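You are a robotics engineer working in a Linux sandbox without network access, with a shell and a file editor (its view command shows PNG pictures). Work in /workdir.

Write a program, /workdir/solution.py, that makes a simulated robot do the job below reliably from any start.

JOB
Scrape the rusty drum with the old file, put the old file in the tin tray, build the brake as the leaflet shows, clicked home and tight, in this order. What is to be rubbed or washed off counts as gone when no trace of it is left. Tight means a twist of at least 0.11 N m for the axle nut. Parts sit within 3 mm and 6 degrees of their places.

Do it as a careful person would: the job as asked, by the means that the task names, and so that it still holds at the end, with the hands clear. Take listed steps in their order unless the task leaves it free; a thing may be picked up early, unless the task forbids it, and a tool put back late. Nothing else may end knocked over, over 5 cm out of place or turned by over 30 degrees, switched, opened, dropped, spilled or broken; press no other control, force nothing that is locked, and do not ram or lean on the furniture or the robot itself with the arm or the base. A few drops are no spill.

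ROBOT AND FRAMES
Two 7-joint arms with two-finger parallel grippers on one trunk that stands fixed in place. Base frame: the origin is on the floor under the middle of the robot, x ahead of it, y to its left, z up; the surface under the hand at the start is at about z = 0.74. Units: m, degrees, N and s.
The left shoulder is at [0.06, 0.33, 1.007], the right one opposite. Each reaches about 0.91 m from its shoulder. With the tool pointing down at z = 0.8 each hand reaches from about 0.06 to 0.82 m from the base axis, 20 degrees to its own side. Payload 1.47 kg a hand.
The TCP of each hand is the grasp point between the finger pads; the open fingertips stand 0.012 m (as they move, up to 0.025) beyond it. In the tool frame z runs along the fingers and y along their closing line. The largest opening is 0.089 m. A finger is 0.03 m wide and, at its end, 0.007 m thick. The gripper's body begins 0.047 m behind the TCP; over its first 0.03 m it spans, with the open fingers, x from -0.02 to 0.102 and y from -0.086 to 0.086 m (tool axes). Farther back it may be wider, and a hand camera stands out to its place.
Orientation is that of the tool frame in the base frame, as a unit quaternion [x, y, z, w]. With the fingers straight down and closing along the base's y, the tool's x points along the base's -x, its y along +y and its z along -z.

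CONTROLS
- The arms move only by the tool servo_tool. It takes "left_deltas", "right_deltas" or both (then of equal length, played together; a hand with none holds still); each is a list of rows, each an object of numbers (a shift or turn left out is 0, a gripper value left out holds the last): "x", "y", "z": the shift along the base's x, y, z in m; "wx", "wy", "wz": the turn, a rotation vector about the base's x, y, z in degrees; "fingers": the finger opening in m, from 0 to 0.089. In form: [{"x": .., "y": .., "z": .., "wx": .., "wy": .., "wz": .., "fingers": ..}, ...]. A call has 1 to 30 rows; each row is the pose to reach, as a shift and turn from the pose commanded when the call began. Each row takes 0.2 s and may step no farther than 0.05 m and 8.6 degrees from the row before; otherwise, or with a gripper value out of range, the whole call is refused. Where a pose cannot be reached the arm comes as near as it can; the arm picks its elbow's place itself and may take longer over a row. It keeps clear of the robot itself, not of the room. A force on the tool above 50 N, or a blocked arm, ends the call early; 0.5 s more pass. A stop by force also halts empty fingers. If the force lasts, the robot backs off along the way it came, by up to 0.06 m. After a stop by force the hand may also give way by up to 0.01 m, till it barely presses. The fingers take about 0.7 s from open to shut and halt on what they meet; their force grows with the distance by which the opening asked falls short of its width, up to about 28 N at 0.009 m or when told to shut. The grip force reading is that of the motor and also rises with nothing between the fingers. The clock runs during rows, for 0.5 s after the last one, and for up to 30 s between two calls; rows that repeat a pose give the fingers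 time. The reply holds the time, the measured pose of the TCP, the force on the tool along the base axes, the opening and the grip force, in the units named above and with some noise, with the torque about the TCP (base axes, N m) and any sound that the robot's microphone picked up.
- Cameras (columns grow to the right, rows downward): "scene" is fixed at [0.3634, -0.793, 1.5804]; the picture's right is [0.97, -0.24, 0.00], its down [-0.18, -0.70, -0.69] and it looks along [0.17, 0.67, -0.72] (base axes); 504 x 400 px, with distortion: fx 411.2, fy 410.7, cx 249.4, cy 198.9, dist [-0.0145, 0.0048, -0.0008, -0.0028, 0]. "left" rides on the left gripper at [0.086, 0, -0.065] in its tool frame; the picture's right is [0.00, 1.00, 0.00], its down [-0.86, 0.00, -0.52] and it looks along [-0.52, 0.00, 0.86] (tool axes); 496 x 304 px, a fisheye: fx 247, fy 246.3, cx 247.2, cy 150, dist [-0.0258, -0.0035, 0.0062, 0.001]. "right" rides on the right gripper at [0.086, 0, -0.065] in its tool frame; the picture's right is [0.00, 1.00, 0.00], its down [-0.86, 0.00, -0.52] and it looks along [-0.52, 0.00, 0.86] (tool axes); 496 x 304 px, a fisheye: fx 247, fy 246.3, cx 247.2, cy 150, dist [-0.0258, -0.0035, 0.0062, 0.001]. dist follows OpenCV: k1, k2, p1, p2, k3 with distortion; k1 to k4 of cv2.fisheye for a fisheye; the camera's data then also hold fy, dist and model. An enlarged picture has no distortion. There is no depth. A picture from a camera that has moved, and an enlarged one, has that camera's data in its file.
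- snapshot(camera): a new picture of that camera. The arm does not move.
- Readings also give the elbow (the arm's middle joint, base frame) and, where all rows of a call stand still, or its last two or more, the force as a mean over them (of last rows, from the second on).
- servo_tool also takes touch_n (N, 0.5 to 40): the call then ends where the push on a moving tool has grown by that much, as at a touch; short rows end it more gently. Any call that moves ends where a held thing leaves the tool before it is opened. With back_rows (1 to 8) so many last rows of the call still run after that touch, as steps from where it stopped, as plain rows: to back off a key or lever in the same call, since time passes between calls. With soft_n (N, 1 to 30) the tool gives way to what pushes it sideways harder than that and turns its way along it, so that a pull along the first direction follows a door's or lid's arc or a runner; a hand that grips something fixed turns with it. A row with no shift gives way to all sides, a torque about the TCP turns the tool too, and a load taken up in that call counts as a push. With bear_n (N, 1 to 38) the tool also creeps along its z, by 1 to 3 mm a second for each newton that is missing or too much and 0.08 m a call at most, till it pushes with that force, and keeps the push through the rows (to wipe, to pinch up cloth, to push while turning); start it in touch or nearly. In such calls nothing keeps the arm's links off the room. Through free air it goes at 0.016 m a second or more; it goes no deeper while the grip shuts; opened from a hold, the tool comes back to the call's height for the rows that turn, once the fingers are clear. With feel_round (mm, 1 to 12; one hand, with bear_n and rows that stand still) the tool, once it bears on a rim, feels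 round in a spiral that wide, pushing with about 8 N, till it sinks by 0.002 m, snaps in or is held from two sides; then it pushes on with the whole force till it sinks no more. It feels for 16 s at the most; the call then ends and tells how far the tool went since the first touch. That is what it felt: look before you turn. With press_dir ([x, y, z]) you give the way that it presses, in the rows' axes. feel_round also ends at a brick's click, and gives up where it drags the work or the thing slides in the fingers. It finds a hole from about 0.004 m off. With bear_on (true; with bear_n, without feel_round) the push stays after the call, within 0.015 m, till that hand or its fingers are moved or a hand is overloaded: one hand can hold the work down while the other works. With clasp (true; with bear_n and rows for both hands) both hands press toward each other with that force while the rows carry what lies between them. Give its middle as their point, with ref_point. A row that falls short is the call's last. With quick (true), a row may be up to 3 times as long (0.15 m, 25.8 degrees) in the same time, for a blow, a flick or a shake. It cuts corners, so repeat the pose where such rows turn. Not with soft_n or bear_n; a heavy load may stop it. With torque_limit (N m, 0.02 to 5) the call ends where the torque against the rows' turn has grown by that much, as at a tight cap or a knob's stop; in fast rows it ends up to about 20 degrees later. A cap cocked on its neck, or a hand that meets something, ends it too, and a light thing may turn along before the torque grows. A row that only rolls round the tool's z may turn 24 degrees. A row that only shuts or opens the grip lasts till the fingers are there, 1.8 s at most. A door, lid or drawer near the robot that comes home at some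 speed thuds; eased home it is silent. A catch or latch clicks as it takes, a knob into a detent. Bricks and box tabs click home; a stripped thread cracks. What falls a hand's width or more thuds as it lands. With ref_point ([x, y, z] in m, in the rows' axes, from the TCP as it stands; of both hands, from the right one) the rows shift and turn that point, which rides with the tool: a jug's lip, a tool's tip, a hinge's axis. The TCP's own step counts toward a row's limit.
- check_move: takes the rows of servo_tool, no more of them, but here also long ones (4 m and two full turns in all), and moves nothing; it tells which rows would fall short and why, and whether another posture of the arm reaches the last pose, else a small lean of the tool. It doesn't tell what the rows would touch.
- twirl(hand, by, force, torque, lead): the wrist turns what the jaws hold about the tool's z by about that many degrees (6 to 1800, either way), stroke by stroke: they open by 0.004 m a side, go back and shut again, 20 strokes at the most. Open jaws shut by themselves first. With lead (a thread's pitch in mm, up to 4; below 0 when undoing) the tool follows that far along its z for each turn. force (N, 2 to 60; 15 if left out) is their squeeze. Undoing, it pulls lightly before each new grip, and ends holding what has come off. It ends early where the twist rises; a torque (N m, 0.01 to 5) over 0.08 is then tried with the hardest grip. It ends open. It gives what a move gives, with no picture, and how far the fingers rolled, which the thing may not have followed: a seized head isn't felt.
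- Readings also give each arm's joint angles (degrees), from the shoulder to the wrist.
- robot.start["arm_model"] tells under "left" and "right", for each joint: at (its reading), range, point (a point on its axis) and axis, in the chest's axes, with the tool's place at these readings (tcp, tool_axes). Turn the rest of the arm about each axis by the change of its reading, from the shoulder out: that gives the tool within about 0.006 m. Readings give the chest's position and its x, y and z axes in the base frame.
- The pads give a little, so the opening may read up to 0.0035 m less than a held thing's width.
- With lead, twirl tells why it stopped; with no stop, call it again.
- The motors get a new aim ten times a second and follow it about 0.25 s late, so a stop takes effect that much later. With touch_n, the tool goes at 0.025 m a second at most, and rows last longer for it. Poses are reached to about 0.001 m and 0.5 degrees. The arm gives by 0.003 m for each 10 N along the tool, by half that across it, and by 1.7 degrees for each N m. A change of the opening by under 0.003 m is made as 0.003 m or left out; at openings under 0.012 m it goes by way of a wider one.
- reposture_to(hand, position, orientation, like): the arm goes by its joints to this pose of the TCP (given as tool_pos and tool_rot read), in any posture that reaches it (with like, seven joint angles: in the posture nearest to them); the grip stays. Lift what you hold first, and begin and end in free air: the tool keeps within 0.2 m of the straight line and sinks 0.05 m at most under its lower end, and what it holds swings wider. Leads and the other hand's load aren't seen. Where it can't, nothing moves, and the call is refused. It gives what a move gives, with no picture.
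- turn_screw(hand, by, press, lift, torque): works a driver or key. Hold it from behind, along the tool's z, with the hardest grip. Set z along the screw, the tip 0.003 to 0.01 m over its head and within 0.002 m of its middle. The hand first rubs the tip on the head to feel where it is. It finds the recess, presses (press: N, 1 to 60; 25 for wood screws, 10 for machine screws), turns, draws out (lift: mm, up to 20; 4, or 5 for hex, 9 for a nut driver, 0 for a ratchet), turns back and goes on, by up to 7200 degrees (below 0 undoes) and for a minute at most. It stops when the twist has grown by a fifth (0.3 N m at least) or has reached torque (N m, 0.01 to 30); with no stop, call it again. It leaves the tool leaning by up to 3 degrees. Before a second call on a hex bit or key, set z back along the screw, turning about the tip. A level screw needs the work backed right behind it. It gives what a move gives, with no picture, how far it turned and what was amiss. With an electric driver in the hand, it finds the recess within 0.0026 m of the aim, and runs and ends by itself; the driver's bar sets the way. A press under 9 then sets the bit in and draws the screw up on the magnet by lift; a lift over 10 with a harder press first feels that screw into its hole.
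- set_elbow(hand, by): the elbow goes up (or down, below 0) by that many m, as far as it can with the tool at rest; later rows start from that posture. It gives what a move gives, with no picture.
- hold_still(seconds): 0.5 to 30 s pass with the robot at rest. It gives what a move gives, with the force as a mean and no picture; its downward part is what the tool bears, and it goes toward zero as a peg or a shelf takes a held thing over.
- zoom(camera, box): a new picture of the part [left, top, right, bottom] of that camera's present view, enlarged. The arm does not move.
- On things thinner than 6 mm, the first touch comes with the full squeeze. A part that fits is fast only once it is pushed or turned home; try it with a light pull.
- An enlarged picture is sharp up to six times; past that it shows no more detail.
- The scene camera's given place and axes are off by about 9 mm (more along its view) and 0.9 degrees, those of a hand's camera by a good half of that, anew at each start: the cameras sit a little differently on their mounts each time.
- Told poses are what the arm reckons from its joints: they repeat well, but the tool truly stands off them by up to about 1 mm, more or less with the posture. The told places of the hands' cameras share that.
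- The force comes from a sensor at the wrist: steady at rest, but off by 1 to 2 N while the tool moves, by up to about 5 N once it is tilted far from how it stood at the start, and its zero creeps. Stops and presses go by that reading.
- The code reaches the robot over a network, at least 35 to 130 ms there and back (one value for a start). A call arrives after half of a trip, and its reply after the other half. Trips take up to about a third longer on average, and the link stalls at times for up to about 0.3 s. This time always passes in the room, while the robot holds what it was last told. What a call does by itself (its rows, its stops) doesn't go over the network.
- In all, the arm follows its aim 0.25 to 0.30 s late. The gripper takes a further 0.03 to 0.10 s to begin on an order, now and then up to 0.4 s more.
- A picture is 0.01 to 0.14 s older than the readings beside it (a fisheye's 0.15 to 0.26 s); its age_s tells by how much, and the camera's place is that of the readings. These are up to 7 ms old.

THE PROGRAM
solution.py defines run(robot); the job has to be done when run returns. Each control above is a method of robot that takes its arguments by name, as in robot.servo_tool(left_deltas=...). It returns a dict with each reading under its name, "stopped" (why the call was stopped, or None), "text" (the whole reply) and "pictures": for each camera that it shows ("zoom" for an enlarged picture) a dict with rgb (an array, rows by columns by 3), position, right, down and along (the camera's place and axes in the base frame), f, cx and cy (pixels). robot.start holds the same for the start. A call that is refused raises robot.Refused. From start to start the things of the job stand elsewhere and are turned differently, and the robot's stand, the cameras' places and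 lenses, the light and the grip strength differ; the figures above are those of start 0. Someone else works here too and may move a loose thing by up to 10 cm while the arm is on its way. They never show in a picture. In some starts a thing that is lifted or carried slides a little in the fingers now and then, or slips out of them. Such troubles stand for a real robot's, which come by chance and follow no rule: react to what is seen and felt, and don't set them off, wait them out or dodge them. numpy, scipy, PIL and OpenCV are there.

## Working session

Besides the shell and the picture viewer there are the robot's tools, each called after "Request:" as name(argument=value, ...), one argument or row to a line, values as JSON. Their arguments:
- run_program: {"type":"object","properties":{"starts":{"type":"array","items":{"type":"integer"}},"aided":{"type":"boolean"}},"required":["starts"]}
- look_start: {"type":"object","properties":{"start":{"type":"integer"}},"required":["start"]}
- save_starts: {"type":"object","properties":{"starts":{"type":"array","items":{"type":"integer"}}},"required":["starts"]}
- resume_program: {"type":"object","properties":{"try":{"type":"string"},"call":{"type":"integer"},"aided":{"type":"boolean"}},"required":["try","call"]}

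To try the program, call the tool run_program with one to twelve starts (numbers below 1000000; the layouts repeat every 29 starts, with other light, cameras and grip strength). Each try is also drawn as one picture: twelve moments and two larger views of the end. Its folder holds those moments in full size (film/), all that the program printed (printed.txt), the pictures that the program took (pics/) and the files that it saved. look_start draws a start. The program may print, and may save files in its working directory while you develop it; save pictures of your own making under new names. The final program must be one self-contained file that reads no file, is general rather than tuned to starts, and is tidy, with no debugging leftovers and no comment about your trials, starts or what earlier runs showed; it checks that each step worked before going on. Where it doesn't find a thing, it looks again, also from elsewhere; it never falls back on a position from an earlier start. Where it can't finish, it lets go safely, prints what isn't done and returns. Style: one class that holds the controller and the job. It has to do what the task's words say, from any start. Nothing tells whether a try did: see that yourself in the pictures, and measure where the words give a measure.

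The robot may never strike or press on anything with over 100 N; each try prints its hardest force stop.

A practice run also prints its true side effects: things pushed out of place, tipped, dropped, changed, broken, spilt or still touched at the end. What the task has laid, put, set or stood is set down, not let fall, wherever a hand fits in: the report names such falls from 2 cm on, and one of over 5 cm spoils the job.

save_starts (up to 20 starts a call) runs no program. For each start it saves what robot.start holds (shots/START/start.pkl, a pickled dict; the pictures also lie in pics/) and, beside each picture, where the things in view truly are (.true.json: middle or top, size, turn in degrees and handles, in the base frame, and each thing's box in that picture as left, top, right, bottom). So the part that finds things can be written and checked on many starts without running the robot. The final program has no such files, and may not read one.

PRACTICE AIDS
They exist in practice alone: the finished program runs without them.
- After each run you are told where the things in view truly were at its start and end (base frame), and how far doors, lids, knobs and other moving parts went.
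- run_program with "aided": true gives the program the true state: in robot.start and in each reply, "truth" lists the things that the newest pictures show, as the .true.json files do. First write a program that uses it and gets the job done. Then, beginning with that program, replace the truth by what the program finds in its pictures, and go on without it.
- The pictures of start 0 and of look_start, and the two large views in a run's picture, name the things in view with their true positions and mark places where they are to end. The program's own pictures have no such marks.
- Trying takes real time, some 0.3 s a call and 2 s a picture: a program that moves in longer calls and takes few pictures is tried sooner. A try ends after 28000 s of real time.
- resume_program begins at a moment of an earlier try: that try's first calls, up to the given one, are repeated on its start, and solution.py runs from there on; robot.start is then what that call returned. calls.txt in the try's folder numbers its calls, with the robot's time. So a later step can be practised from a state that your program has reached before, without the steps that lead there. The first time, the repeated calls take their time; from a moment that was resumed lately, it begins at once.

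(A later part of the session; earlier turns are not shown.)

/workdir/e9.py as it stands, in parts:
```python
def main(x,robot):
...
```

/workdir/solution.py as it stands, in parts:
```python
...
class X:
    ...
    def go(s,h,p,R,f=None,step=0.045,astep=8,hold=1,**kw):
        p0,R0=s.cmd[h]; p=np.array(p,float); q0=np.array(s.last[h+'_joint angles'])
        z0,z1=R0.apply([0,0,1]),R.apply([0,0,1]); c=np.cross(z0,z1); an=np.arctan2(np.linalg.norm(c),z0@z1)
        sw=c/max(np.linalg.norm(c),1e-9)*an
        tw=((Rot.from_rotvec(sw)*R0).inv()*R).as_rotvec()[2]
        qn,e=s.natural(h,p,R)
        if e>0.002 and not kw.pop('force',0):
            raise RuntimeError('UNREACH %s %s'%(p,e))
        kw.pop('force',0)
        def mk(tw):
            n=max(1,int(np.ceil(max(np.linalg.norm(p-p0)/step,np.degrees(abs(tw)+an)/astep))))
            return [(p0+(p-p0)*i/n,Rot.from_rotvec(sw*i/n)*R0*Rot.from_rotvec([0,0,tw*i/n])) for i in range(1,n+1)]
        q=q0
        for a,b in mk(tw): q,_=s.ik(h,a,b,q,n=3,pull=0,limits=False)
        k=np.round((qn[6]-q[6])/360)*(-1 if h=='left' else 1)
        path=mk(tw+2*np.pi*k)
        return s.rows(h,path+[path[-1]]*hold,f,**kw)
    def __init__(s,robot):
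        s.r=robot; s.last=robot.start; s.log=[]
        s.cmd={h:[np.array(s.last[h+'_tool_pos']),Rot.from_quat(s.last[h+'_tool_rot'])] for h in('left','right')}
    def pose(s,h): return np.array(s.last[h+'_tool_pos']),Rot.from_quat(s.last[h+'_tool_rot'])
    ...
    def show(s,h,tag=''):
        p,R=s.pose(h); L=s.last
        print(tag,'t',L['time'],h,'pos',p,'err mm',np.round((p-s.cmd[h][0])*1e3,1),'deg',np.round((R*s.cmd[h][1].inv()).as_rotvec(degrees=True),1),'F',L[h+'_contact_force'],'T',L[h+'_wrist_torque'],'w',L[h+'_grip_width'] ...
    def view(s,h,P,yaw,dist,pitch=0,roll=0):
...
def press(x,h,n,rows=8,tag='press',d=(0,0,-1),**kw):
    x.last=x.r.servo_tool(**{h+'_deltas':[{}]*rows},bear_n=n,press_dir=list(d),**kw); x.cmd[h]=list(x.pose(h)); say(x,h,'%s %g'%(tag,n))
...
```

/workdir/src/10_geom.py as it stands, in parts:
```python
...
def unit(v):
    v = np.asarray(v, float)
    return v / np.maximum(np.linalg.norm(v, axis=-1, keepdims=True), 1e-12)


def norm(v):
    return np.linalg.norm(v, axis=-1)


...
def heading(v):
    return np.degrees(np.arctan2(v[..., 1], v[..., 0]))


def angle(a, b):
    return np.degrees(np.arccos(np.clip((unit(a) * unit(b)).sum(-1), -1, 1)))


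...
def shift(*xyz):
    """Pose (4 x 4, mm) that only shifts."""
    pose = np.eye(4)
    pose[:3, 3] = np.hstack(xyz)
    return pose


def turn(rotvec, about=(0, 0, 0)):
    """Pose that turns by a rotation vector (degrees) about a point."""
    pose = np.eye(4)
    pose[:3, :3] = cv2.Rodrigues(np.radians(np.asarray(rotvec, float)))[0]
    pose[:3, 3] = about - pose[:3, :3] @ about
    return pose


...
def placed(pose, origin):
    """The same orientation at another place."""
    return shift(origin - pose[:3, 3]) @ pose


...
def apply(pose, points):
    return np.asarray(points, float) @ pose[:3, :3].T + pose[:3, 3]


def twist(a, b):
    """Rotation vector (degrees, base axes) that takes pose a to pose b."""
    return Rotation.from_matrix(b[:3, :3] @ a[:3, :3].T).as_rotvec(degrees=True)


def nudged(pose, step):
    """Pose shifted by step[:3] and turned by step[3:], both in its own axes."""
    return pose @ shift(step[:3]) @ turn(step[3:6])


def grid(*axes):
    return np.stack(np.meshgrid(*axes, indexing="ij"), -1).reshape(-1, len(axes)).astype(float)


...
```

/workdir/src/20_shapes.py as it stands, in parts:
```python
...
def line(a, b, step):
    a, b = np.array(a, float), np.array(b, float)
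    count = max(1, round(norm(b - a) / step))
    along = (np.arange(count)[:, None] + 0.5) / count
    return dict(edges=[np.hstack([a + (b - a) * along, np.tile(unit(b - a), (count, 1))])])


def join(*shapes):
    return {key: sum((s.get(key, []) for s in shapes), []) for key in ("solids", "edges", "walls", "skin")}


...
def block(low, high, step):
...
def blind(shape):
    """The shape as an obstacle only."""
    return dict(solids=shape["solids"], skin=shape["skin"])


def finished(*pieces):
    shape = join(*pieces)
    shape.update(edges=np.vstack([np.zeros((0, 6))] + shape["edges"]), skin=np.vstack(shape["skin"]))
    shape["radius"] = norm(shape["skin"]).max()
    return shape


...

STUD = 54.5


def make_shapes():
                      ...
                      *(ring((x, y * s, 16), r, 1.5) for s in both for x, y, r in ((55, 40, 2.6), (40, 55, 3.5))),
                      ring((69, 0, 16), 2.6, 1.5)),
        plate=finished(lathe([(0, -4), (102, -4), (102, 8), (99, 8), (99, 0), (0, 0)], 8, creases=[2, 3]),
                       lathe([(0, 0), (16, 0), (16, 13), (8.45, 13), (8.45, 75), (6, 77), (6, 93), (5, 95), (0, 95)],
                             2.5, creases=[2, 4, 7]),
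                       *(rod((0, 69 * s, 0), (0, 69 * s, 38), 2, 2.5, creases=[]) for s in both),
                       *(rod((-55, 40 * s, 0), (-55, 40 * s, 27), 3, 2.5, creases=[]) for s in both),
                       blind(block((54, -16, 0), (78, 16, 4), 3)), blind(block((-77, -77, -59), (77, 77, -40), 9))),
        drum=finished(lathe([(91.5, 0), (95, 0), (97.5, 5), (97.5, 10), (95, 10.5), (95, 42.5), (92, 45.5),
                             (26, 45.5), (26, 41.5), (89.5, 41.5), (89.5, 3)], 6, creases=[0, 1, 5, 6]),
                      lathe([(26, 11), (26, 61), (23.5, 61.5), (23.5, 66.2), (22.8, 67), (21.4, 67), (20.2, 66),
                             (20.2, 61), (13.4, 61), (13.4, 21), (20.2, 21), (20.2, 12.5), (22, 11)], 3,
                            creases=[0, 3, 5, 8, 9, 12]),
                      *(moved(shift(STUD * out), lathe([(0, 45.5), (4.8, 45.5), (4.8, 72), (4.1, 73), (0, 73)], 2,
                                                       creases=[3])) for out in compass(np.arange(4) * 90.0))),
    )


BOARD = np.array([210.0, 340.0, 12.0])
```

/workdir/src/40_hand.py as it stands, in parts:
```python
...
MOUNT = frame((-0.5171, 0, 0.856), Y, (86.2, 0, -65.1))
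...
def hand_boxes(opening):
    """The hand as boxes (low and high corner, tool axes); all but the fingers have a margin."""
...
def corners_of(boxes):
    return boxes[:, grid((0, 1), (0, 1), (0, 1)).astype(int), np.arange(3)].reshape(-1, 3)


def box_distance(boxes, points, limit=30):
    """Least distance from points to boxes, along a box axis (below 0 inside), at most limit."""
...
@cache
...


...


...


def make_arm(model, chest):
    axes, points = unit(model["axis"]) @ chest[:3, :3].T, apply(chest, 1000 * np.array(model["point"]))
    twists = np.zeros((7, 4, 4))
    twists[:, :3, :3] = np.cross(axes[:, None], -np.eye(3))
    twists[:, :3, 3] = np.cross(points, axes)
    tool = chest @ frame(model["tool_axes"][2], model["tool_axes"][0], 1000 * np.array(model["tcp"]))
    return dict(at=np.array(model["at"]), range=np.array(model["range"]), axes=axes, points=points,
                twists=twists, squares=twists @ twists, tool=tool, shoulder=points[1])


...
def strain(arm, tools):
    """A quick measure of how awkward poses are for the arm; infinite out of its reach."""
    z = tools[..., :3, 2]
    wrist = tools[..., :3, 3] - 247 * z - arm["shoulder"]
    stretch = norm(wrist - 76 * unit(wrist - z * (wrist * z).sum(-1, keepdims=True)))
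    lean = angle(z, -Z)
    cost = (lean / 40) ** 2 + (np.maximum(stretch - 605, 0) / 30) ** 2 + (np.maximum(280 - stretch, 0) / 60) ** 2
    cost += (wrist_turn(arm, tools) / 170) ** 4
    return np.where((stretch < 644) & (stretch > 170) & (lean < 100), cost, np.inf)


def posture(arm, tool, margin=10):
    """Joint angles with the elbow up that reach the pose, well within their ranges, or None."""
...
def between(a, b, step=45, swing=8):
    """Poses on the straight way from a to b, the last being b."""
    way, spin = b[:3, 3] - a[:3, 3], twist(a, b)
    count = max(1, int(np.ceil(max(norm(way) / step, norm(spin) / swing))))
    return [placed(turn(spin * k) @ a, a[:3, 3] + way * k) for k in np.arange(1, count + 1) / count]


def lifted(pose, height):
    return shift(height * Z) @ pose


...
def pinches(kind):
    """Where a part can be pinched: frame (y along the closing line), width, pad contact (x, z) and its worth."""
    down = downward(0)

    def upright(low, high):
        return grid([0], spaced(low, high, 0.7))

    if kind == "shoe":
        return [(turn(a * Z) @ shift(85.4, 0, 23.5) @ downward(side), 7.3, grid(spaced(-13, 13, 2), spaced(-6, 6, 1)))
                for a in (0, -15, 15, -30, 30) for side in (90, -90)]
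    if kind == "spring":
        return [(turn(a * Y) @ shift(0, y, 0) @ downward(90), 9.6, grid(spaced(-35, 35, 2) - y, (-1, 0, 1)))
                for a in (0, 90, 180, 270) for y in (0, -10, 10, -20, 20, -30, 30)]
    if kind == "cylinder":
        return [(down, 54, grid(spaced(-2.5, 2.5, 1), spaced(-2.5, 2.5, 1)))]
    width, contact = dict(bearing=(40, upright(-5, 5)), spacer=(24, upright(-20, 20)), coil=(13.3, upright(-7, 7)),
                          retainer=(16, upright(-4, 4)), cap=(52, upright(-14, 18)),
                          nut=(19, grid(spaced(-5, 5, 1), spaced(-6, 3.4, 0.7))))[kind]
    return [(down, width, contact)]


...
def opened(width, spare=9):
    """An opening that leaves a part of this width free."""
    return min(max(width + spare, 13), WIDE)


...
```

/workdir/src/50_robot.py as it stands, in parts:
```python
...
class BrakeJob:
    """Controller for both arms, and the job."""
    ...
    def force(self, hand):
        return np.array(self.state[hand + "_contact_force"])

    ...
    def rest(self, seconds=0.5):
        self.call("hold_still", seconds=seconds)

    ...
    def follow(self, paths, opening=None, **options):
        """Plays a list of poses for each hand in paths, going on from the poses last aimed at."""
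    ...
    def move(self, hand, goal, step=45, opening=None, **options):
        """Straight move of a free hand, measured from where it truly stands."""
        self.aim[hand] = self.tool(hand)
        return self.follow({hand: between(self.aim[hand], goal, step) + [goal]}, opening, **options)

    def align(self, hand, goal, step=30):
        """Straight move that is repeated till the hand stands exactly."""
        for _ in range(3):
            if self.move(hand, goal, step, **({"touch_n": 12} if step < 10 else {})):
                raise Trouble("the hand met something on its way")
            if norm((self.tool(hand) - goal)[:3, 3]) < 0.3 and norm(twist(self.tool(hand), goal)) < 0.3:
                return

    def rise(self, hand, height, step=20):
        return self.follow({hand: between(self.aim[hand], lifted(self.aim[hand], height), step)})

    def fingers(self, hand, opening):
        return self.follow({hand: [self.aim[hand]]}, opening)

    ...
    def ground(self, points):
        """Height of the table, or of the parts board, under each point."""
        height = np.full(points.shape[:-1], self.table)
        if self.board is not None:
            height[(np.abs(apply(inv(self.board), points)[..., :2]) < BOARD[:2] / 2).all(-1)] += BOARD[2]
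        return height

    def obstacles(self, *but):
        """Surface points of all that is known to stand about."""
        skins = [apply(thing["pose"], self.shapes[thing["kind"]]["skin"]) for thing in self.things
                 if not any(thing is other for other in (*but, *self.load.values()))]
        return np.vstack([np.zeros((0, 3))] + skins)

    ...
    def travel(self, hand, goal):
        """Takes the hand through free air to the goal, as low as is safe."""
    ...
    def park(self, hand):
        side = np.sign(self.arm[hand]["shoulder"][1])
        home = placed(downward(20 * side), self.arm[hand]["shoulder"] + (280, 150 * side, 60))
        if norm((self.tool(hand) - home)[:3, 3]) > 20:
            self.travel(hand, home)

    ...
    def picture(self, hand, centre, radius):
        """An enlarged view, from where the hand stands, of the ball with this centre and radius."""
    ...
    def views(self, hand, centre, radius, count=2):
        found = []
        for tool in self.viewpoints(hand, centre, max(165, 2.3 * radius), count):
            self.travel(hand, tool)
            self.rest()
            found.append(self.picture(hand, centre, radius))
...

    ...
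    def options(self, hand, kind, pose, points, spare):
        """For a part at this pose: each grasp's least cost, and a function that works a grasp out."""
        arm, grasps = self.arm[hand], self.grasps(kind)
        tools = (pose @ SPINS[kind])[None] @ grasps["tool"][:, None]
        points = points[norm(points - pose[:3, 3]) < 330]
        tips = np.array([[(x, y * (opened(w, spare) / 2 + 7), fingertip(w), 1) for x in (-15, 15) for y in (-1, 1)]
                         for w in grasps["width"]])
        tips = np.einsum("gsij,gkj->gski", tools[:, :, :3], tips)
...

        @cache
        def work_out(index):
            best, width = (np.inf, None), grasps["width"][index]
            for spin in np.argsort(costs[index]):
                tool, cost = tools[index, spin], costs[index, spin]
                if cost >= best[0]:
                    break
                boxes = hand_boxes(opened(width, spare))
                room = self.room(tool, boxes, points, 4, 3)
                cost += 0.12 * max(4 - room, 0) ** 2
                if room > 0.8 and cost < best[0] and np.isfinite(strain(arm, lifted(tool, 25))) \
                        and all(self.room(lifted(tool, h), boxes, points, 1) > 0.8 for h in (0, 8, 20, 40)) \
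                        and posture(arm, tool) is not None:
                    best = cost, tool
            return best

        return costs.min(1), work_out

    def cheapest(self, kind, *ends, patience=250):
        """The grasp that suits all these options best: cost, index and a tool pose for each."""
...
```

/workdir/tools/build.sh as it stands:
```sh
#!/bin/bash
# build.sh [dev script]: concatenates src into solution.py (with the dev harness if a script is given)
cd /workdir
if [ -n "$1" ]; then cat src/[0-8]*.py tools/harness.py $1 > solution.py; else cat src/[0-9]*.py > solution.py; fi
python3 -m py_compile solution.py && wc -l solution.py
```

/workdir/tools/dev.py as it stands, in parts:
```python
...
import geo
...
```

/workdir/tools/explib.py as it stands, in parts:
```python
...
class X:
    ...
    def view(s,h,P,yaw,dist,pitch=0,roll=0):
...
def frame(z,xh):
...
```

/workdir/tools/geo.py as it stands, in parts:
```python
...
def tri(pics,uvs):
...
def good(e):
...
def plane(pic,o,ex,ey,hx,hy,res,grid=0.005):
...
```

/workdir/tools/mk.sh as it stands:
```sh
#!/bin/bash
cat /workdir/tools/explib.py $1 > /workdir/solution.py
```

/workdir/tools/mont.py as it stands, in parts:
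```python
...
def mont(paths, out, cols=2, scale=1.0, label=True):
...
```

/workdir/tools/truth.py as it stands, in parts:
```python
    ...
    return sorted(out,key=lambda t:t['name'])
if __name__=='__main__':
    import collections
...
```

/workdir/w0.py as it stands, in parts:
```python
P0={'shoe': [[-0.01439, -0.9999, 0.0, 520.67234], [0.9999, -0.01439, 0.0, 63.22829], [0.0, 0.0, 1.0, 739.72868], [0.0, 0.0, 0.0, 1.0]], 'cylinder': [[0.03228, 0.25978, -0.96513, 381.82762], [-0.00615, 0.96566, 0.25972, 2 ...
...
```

```bash
cd /workdir; python3 - <<'EOF'
s=open('/workdir/src/40_hand.py').read()
s=s.replace("(stretch > 170) & (lean < 72), cost","(stretch > 170) & (lean < 100), cost")
s=s.replace('''def make_arm(''','''@cache
def hand_frame(opening):
    """Points on the edges of the hand's boxes."""
    return np.vstack([line(a, b, 3 + abs(a[2]) / 20)["edges"][0][:, :3] for box in hand_boxes(opening)
                      for a in corners_of(box[None]) for b in corners_of(box[None])
                      if (a != b).sum() == 1 and (b >= a).all()])


def hands_apart(one, one_opening, other, other_opening):
    """Free distance between two hands."""
    return min(box_distance(hand_boxes(one_opening), apply(inv(one) @ other, hand_frame(other_opening)), 12),
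               box_distance(hand_boxes(other_opening), apply(inv(other) @ one, hand_frame(one_opening)), 12))


def drawn_back(tool, distance):
    return tool @ shift(-distance * Z)


def make_arm(''')
s=s.replace("for y in (0, -14, 14, -27, 27)]","for y in (0, -10, 10, -20, 20, -30, 30)]")
open('/workdir/src/40_hand.py','w').write(s)
s=open('/workdir/src/50_robot.py').read()
s=s.replace('''        costs = np.where((tips[..., 2] - self.ground(tips)).min(-1) > 1, strain(arm, tools), np.inf)
''','''        fair = ((tips[..., 2] - self.ground(tips)).min(-1) > 1) & (angle(tools[..., :3, 2], -Z) < 66)
        costs = np.where(fair, strain(arm, tools), np.inf)
''')
open('/workdir/src/50_robot.py','w').write(s)
EOF
cat > src/60_handling.py <<'EOF'

    # ------------------------------------------------------------ handling parts

    def span(self, thing, pose=None):
        """Lowest and highest level of a thing."""
        heights = apply(thing["pose"] if pose is None else pose, self.shapes[thing["kind"]]["skin"])[:, 2]
        return heights.min(), heights.max()

    def holds(self, hand):
        thing = self.load[hand]
        return thing is not None and abs(self.width(hand) - thing["width"] + 0.5) < 3

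    def close_on(self, hand, thing, index, tool):
        """Shuts the fingers on a thing that was planned to be taken with this grasp and tool pose."""
        grasps = self.grasps(thing["kind"])
        self.fingers(hand, 0)
        off = apply(inv(self.tool(hand)), tool[:3, 3]) * [1, 0, 1]
        thing.update(held=shift(off) @ inv(grasps["tool"][index]), width=grasps["width"][index], grasp=index)
        self.load[hand] = thing

    def let_go(self, hand, spare=5):
        thing, self.load[hand] = self.load[hand], None
        thing["pose"] = self.tool(hand) @ thing["held"]
        self.fingers(hand, opened(thing["width"], spare))

    def pick(self, hand, thing, index, tool):
        width = self.grasps(thing["kind"])["width"][index]
        height = max(20, self.span(thing)[1] + 10 - apply(tool, corners_of(hand_boxes(width)[:1]))[:, 2].min())
        self.fingers(hand, opened(width))
        self.travel(hand, lifted(tool, height))
        self.align(hand, lifted(tool, height))
        self.move(hand, tool, touch_n=4)
        self.close_on(hand, thing, index, tool)
        self.rise(hand, 30)

    def meeting(self, tools):
        """Where in the air a part is best passed between hands that hold it with these grasps."""
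        left, right = tools["left"][:3, 2], tools["right"][:3, 2]
        across = unit(right - left) if norm(right - left) > 0.1 else tools["left"][:3, 0]
        own = inv(frame(across, left + right + 0.01 * tools["left"][:3, 0]))
        poses = np.array([shift(x, y, self.table + 250) @ turn(yaw * Z) @ turn(tilt * Y) @ frame(Y, -Z) @ own
                          for x, y, yaw, tilt in grid((420, 500), (-60, 0, 60), (-40, -20, 0, 20, 40),
                                                      np.arange(-180, 180, 20))])
        cost = sum(strain(self.arm[hand], poses @ tool) for hand, tool in tools.items())
        for i in np.argsort(cost)[:12]:
            if np.isfinite(cost[i]) and all(posture(self.arm[hand], drawn_back(poses[i] @ tool, back)) is not None
                                            for hand, tool in tools.items() for back in (0, 60)):
                return cost[i], poses[i]
        return np.inf, None

    def ranked(self, kind, end, count=60):
        """The best grasps under these options, as (cost, index, tool pose)."""
        own, (bound, work_out), found = self.grasps(kind)["cost"], end, []
        for index in np.argsort(own + bound)[:min(6 * count, np.isfinite(bound).sum())]:
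            cost, tool = work_out(index)
            if tool is not None:
                found.append((cost + own[index], index, tool))
        return sorted(found, key=lambda option: option[0])[:count]

    def passing(self, kind, giver, gives, takes):
        """The cheapest pair of ranked grasps that lets the giver pass a part to the other hand."""
        grasps, best = self.grasps(kind), (np.inf, None, None, None)
        for give, take in sorted(((g, t) for g in gives for t in takes), key=lambda p: p[0][0] + p[1][0]):
            cost = give[0] + take[0]
            if cost + 2.5 > best[0]:
                break
            a, b = grasps["tool"][give[1]], grasps["tool"][take[1]]
            wide_a, wide_b = opened(grasps["width"][give[1]]), opened(grasps["width"][take[1]])
            if all(hands_apart(drawn_back(a, out_a), wide_a, drawn_back(b, out_b), wide_b) > 4
                   for out_a, out_b in ((0, 0), (0, 20), (20, 0), (0, 50), (50, 0))):
                more, pose = self.meeting({giver: a, OTHER[giver]: b})
                if cost + more < best[0]:
                    best = cost + more, give, take, pose
        return best

    def hand_over(self, giver, index, pose):
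        """Passes the giver's load, held at this pose, to the other hand, which takes it with this grasp."""
        taker, thing = OTHER[giver], self.load[giver]
        grasps = self.grasps(thing["kind"])
        tool = pose @ grasps["tool"][index]
        self.travel(giver, pose @ inv(thing["held"]))
        self.align(giver, pose @ inv(thing["held"]))
        self.fingers(taker, opened(grasps["width"][index]))
        self.travel(taker, drawn_back(tool, 130))
        self.align(taker, drawn_back(tool, 30))
        self.move(taker, tool, touch_n=3)
        self.load[giver], width = None, thing["width"]
        self.close_on(taker, thing, index, tool)
        self.fingers(giver, opened(width))
        self.follow({giver: between(self.aim[giver], drawn_back(self.aim[giver], 110), 20)})
        self.park(giver)
EOF
cat >> src/40_hand.py <<'EOF'


OTHER = dict(left="right", right="left")
EOF
cat > tools/harness.py <<'EOF'


# ================= DEV HARNESS (not part of the final program) =================
import pickle, traceback, time
np.set_printoptions(precision=1, suppress=True, linewidth=190)
ARM0 = {'left': {'at': [86.88, -32.02, -47.3, 107.95, -23.08, 94.51, -137.68], 'range': [[-175.0, 175.0], [-116.0, 118.0], [-175.0, 175.0], [-3.0, 181.0], [-175.0, 175.0], [-95.0, 178.0], [-175.0, 175.0]], 'point': [[0.06, 0.33, 0.0], [0.06, 0.33, 0.0], [0.0516, 0.4851, 0.2484], [0.0917, 0.4571, 0.2673], [0.3602, 0.2534, 0.3661], [0.3602, 0.2534, 0.3661], [0.4166, 0.2022, 0.2692]], 'axis': [[0.0, 0.0, -1.0], [0.9985, 0.0543, 0.0], [0.0288, -0.5294, -0.8479], [0.6432, 0.6591, -0.3897], [-0.7368, 0.6713, -0.0808], [0.6734, 0.7392, 0.0011], [-0.0024, 0.0007, 1.0]], 'tcp': [0.417, 0.2021, 0.1194], 'tool_axes': [[-1.0, 0.0003, -0.0024], [0.0003, 1.0, -0.0007], [0.0024, -0.0007, -1.0]]},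 'right': {'at': [56.77, -24.31, -19.02, 109.67, -7.73, 93.42, -141.1], 'range': [[-175.0, 175.0], [-116.0, 118.0], [-175.0, 175.0], [-3.0, 181.0], [-175.0, 175.0], [-95.0, 178.0], [-175.0, 175.0]], 'point': [[0.06, -0.33, 0.0], [0.06, -0.33, 0.0], [-0.0061, -0.4309, 0.267], [0.033, -0.4024, 0.2874], [0.3021, -0.1989, 0.3846], [0.3021, -0.1989, 0.3846], [0.3613, -0.1512, 0.2876]], 'axis': [[0.0, 0.0, 1.0], [-0.8364, 0.548, 0.0], [-0.2257, -0.3444, 0.9113], [-0.6281, 0.7665, 0.1342], [0.7772, 0.6264, 0.0598], [-0.6275, 0.7786, -0.0001], [0.0001, 0.0, -1.0]], 'tcp': [0.3614, -0.1512, 0.1378], 'tool_axes': [[-1.0, 0.0005, -0.0001], [0.0005, 1.0, 0.0], [0.0001, 0.0, -1.0]]}}
LOG = []


class Proxy:
    def __init__(s, robot):
        s.r = robot; s.Refused = robot.Refused; s.start = dict(robot.start); s.n = 0; s.truth = robot.start.get('truth')
        s.start.setdefault('arm_model', ARM0)
        if 'left' not in s.start.get('pictures', {}):
            lens = dict(f=247.0, fy=246.3, cx=247.2, cy=150.0, rgb=np.zeros((304, 496, 3), np.uint8), dist=[-0.0258, -0.0035, 0.0062, 0.001], model='fisheye')
            s.start['pictures'] = dict(left=lens, right=lens)
        if 'left_tool_pos' not in s.start:
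            s.start.update({k: v for k, v in robot.hold_still(seconds=0.5).items() if k != 'pictures'})

    def __getattr__(s, name):
        def call(**kw):
            s.n += 1
            try: r = getattr(s.r, name)(**kw)
            except s.Refused as e:
                print('   #%d REFUSED %s: %s' % (s.n, name, e), flush=True); raise
            s.truth = r.get('truth') or s.truth
            if name not in ('zoom', 'snapshot'):
                t = [l[:170] for l in r['text'].split('\n') if l and not l.startswith(('left_', 'right_', 'chest', 'time', 'left joints', 'right joints', 'truth'))]
                t = [l for l in t if 'changed by as much as was asked' not in l and 'mean' not in l[:40]]
                if t: print('   #%d t%.0f %s:' % (s.n, r.get('time', 0), name), ' | '.join(t), flush=True)
            return r
        return call


def keep(j, view, tag, **more):
    LOG.append(dict(view={k: view[k] for k in ('rgb', 'pose', 'f', 'c')}, tag=tag, n=j.robot.n, tools={h: j.tool(h) for h in j.arm}, widths={h: j.width(h) for h in j.arm}, **more)); return view


def say(j, h, tag, goal=None):
    t = j.tool(h)
    print('#%d t%.0f %s %s' % (j.robot.n, j.state['time'], tag, h), t[:3, 3] if goal is None else ('off', (t - goal)[:3, 3], twist(goal, t)), 'F', j.force(h), 'T', j.state[h + '_wrist_torque'], 'w %.1f' % j.width(h), flush=True)


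def run(robot):
    j = BrakeJob(Proxy(robot))
    try: main(j)
    except Exception: traceback.print_exc()
    finally: pickle.dump(dict(log=LOG, things=[{k: v for k, v in t.items()} for t in j.things], mount=j.mount), open('log.pkl', 'wb'))

EOF
python3 - <<'EOF'
exec(open('/workdir/tools/dev.py').read())
P=pickle.load(open('/workdir/poses0.pkl','rb'))
for k in ('coil','bearing','spacer'): P[k]=shift(P[k][:3,3])
P['bearing']=shift(719.9,141.0,745.8); P['coil']=shift(382.9,384.8,746.8); P['nut']=shift(P['nut'][:3,3])@turn(heading(P['nut'][:3,0])*Z); P['shoe']=shift(P['shoe'][:3,3])@turn(heading(P['shoe'][:3,0])*Z)
P['shoe2']=shift(865,411.5,739.8)@turn(-9*Z)@shift(-58,0,0); P['bearing2']=shift(748.9,273.6,757.8); P['retainer']=shift(818.9,184.6,743.8)
with open('/workdir/w0.py','w') as f:
    f.write('P0=%r\n'%{k:np.round(v,5).tolist() for k,v in P.items()})
    f.write('''
PLATE=dict(left=shift(614,-60.8,799.3),right=shift(613.2,-60.2,798.7))
def world0(j):
    for h,d in dict(left=(0.3,-3.4,-2.1,-0.73,-0.27,0.55),right=(2.45,3.83,4.45,-0.15,0.01,0.23)).items(): j.mount[h]=nudged(MOUNT,np.array(d))
    T={k:dict(kind=k.rstrip('2'),pose=np.array(v)) for k,v in P0.items()}; T['plate']=dict(kind='plate',pose=PLATE['left']); T['drum']=dict(kind='drum',pose=shift(646,-298,813)@turn(180*X))
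    j.things=list(T.values()); j.table=739.8; j.board=shift(614,340,740)@turn(90*Z); return T
''')
import sys; sys.path.insert(0,'/workdir/tools')
L7=pickle.load(open('/workdir/runs/007_start0/log.pkl','rb'))
ims=[geo.plane(geo.good(L7[i]),[0.52,0.30,0.752],[0,-1,0],[1,0,0],0.14,0.14,0.0004,0.01) for i in (75,76)]
print([(i,e['tag']) for i,e in enumerate(L7) if 71<=i<=73]); print(geo.tri([geo.good(L7[i]) for i in (72,73)],[(253,240),(243,266)]))
mont(ims,'/workdir/view/a.png',2,1)
EOF
cat m9.py | head -30
```

```text
[(71, 'ret'), (72, 'ret'), (73, 'ret')]
[0.6346 0.0892 0.7483]
import sys; sys.path.insert(0,'tools')
from geo import *; from mont import mont
from truth import truth
ims=[]
for s in range(20):
    st=pickle.load(open(f'shots/{s}/start.pkl','rb')); p=st['pictures']['scene']
    c=np.array([0.62,-0.05]); res=0.0035; hx,hy=0.48,0.72
    a=bgr(ortho(p,c,(hx,hy),res,0.745)); a=(255*(a/255.)**0.75).astype(np.uint8)
    px=lambda x,y:(int((c[1]+hy-y)/res),int((c[0]+hx-x)/res))
    for r in(0.725,0.86): cv2.circle(a,px(0.06,0.33),int(r/res),(255,255,0),1)
    cv2.circle(a,px(0.06,-0.33),int(0.725/res),(0,0,255),1)
    cv2.putText(a,str(s),(4,18),0,0.6,(255,255,255),2); ims.append(a)
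mont(ims,'view/a.png',4,1)
```

View /workdir/view/a.png

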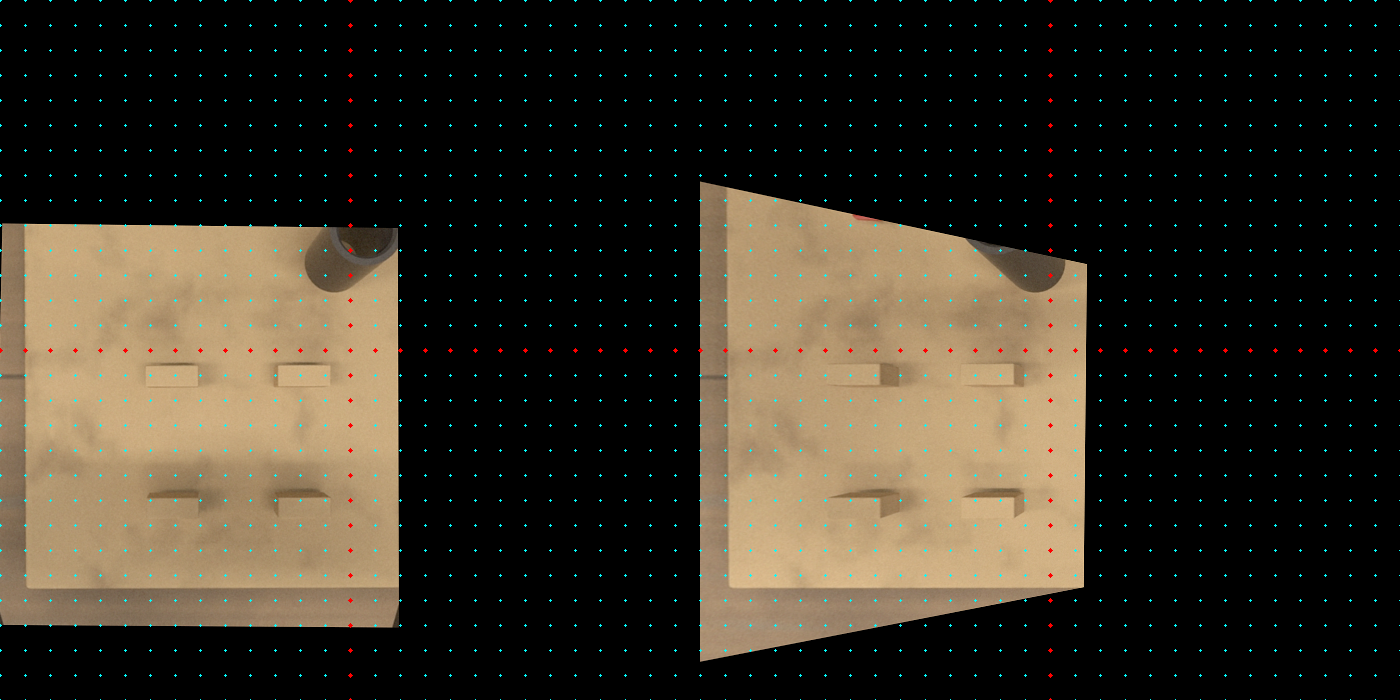

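```bash
cd /workdir; python3 - <<'EOF'
s=open('/workdir/src/20_shapes.py').read()
s=s.replace('''

BOARD = np.array([210.0, 340.0, 12.0])
''','').replace('STUD = 54.5\n','STUD = 54.5\nBOARD = np.array([340.0, 210.0, 12.0])\n')
s=s.replace('''        drum=finished(''','''        board=finished(dict(block(BOARD * [-0.5, -0.5, 0], BOARD * [0.5, 0.5, 1], 8), skin=[]),
                       dict(skin=[block(BOARD * [-0.5, -0.5, 0.999], BOARD * [0.5, 0.5, 1], 3)["edges"][i][:, :3]
                                  for i in range(12)]),
                       *(blind(block((x - 4, y - 10, 12), (x + 4, y + 10, 22), 3))
                         for x, y in grid((-135, -85), (-5, 45)))),
        drum=finished(''')
open('/workdir/src/20_shapes.py','w').write(s)
s=open('/workdir/w0.py').read()
s=s.replace("j.things=list(T.values()); j.table=739.8; j.board=shift(614,340,740)@turn(90*Z); return T","j.table=739.8; j.board=shift(595,324,739.8); T['board']=dict(kind='board',pose=j.board); T['retainer2']=dict(kind='retainer',pose=shift(634.6,89.2,743.8)); j.things=list(T.values()); return T")
s+='''
def refit(j,h,th,tag,r=None,n=2,**kw):
    sh=j.shapes[th['kind']]; c=apply(th['pose'],sh['skin']).mean(0); r=r or norm(apply(th['pose'],sh['skin'])-c).max()+10
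    vs=[keep(j,v,tag) for v in j.views(h,c,r,n)]; old=th['pose']
    th['pose']=fit(sh,old,vs,spread=(5,5,5,20,20,20),reaches=((4,3,2),(1.6,1.0),(0.6,0.35,0.2))); print('   refit',tag,(th['pose']-old)[:3,3],twist(old,th['pose']),flush=True)
def shot(j,h,tag,r=40,c=None):
    j.rest(); th=j.load[h]
    if c is None: c=apply(j.tool(h)@th['held'],j.shapes[th['kind']]['skin']).mean(0)
    return keep(j,j.picture(h,c,r),tag,held=None if th is None else th['held'],kind=None if th is None else th['kind'])
def direct(j,h,th,goal):
    k=th['kind']; pts=j.obstacles(th)
    c,i,(a,b)=j.cheapest(k,j.options(h,k,th['pose'],pts,9),j.options(h,k,goal,pts,5)); print('PLAN',k,round(c,2),j.grasps(k)['tool'][i][:3,3],[(round(angle(x[:3,2],-Z)),round(heading(x[:3,0]))) for x in (a,b)],flush=True)
    j.pick(h,th,i,a); say(j,h,'picked '+k); return b
def insert(j,h,b,above,r=40,feel=4,forces=(6,12,18),pull=True):
    th=j.load[h]; k=th['kind']; b=b@inv(j.grasps(k)['tool'][th['grasp']])@inv(th['held'])
    j.travel(h,lifted(b,above+12)); j.align(h,lifted(b,above)); shot(j,h,k+' hover',r)
    j.move(h,lifted(b,-3),touch_n=3); say(j,h,'touch',b)
    if (j.tool(h)-b)[2,3]>3 and feel:
        j.press(h,10,0.4,feel_round=feel); say(j,h,'felt',b)
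    for n in forces: j.press(h,n,1.6); say(j,h,'press %g'%n,b)
    if pull:
        j.move(h,lifted(j.tool(h),9),touch_n=7); say(j,h,'pull',b); j.press(h,8,2.4); say(j,h,'back',b)
    j.move(h,lifted(j.tool(h),1.5)); j.let_go(h); th['pose']=b@th['held']; j.rise(h,above+20)
'''
open('/workdir/w0.py','w').write(s)
EOF
cat w0.py > e10.py; cat >> e10.py <<'EOF'
def main(j):
    T=world0(j); h='left'; P=PLATE[h]; j.park('right')
    th=T['cylinder']; stage=shift(380,260,739.8+18.2)@turn(15*Y)
    for tilt in (15,-15):
        for yaw in (0,90,45,-45):
            s=shift(400,130,739.8+18.2)@turn(yaw*Z)@turn(tilt*Y); s=placed(s,(385,290,758.2)); pts=j.obstacles(th)
            c=j.cheapest('cylinder',j.options(h,'cylinder',th['pose'],pts,9),j.options(h,'cylinder',s,pts,5))[0]; print(tilt,yaw,c)
            if tilt==15 and yaw==0 or c<best: best,stage,by=c,s,yaw
    b=direct(j,h,th,stage); shot(j,h,'cyl held'); j.travel(h,lifted(b,25)); j.move(h,lifted(b,-3),touch_n=2); say(j,h,'down',b); j.let_go(h,9); j.rise(h,40)
    th['pose']=shift(385,290,755.8)@turn(by*Z); refit(j,h,th,'cyl stands'); refit(j,h,th,'cyl stands')
    insert(j,h,direct(j,h,th,P@shift(66,0,16)),12); refit(j,h,th,'cyl in',n=3)
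    insert(j,h,direct(j,h,T['shoe'],P@turn(90*Z)),30,90); refit(j,h,T['shoe'],'shoe in',n=3)
    refit(j,h,T['shoe2'],'shoe2')
    insert(j,h,direct(j,h,T['shoe2'],P@turn(-90*Z)),30,90); refit(j,h,T['shoe2'],'shoe2 in',n=3)
    print({k:T[k]['pose'].round(4).tolist() for k in ('cylinder','shoe','shoe2')}); j.rest()
EOF
cat > tools/sim.py <<'EOF'
"kinematic stand-in for the robot: catches coding and planning errors before a real try"
import sys, pickle, numpy as np
from scipy.spatial.transform import Rotation
g={'__name__':'sol'}; exec(compile(open('/workdir/solution.py').read(),'/workdir/solution.py','exec'),g); globals().update({k:v for k,v in g.items() if not k.startswith('__')})
class Sim:
    class Refused(Exception): pass
    def __init__(s,n):
        s.start=pickle.load(open(f'/workdir/shots/{n}/start.pkl','rb')); s.st={k:v for k,v in s.start.items() if k not in('pictures','arm_model')}; s.st['text']=''
        s.arm={h:make_arm(s.start['arm_model'][h],shift(0,0,1007)) for h in('left','right')}
    def get(s,h):
        T=shift(1000*np.array(s.st[h+'_tool_pos'])); T[:3,:3]=Rotation.from_quat(s.st[h+'_tool_rot']).as_matrix(); return T
    def put(s,h,T):
        s.st[h+'_tool_pos']=(T[:3,3]/1000).tolist(); s.st[h+'_tool_rot']=Rotation.from_matrix(T[:3,:3]).as_quat().tolist(); q=posture(s.arm[h],T,0)
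        if q is None: print('SIM: unreachable',h,T[:3,3])
        else: s.st[h+'_joint angles']=q.tolist()
    def servo_tool(s,**kw):
        for h in s.arm:
            rows=kw.get(h+'_deltas')
            if rows:
                assert len(rows)<=30; T=s.get(h); last=T
                for r in rows:
                    N=placed(turn([r.get(k,0) for k in('wx','wy','wz')])@T,T[:3,3]+1000*np.array([r.get(k,0) for k in 'xyz']))
                    assert norm((N-last)[:3,3])<50 and norm(twist(last,N))<8.6,'row too long'; last=N
                    if 'fingers' in r: s.st[h+'_grip_width']=r['fingers']
                s.put(h,last); s.st['time']+=0.2*len(rows)+0.5
        return dict(s.st)
    def reposture_to(s,hand,position,orientation,like):
        T=shift(1000*np.array(position)); T[:3,:3]=Rotation.from_quat(orientation).as_matrix(); s.put(hand,T); s.st['time']+=3; return dict(s.st)
    def hold_still(s,seconds): s.st['time']+=seconds; return dict(s.st)
    def twirl(s,**kw): return dict(s.st)
    def check_move(s,**kw): return dict(s.st)
    def zoom(s,camera,box): return dict(pictures=dict(zoom=dict(rgb=np.zeros((496,496,3),np.uint8),f=800,cx=248,cy=248)))
import os; os.chdir('/tmp'); run(Sim(int(sys.argv[1]) if len(sys.argv)>1 else 0))
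EOF
tools/build.sh e10.py && time python3 tools/sim.py | cut -c1-170 | grep -v '^#.*\(press\|pull\|back\)'
```

```text
1009 solution.py
15 0 inf
15 90 inf
15 45 inf
15 -45 inf
-15 0 inf
-15 90 inf
-15 45 inf
-15 -45 infTraceback (most recent call last):
  File "/workdir/solution.py", line 961, in run
    try: main(j)
         ~~~~^^^
  File "/workdir/solution.py", line 1003, in main
    b=direct(j,h,th,stage); shot(j,h,'cyl held'); j.travel(h,lifted(b,25)); j.move(h,lifted(b,-3),touch_n=2); say(j,h,'down',b); j.let_go(h,9); j.rise(h,40)
  File "/workdir/solution.py", line 983, in direct
    c,i,(a,b)=j.cheapest(k,j.options(h,k,th['pose'],pts,9),j.options(h,k,goal,pts,5)); print('PLAN',k,round(c,2),j.grasps(k)['tool'][i][:3,3],[(round(angle(x[:3,2],-Z)),round(heading(x[:3,0]))) for x in (a,b)],flush=True)
        ^^^^^
TypeError: cannot unpack non-iterable NoneType object

real	0m3.049s
user	0m3.212s
sys	0m0.040s
```

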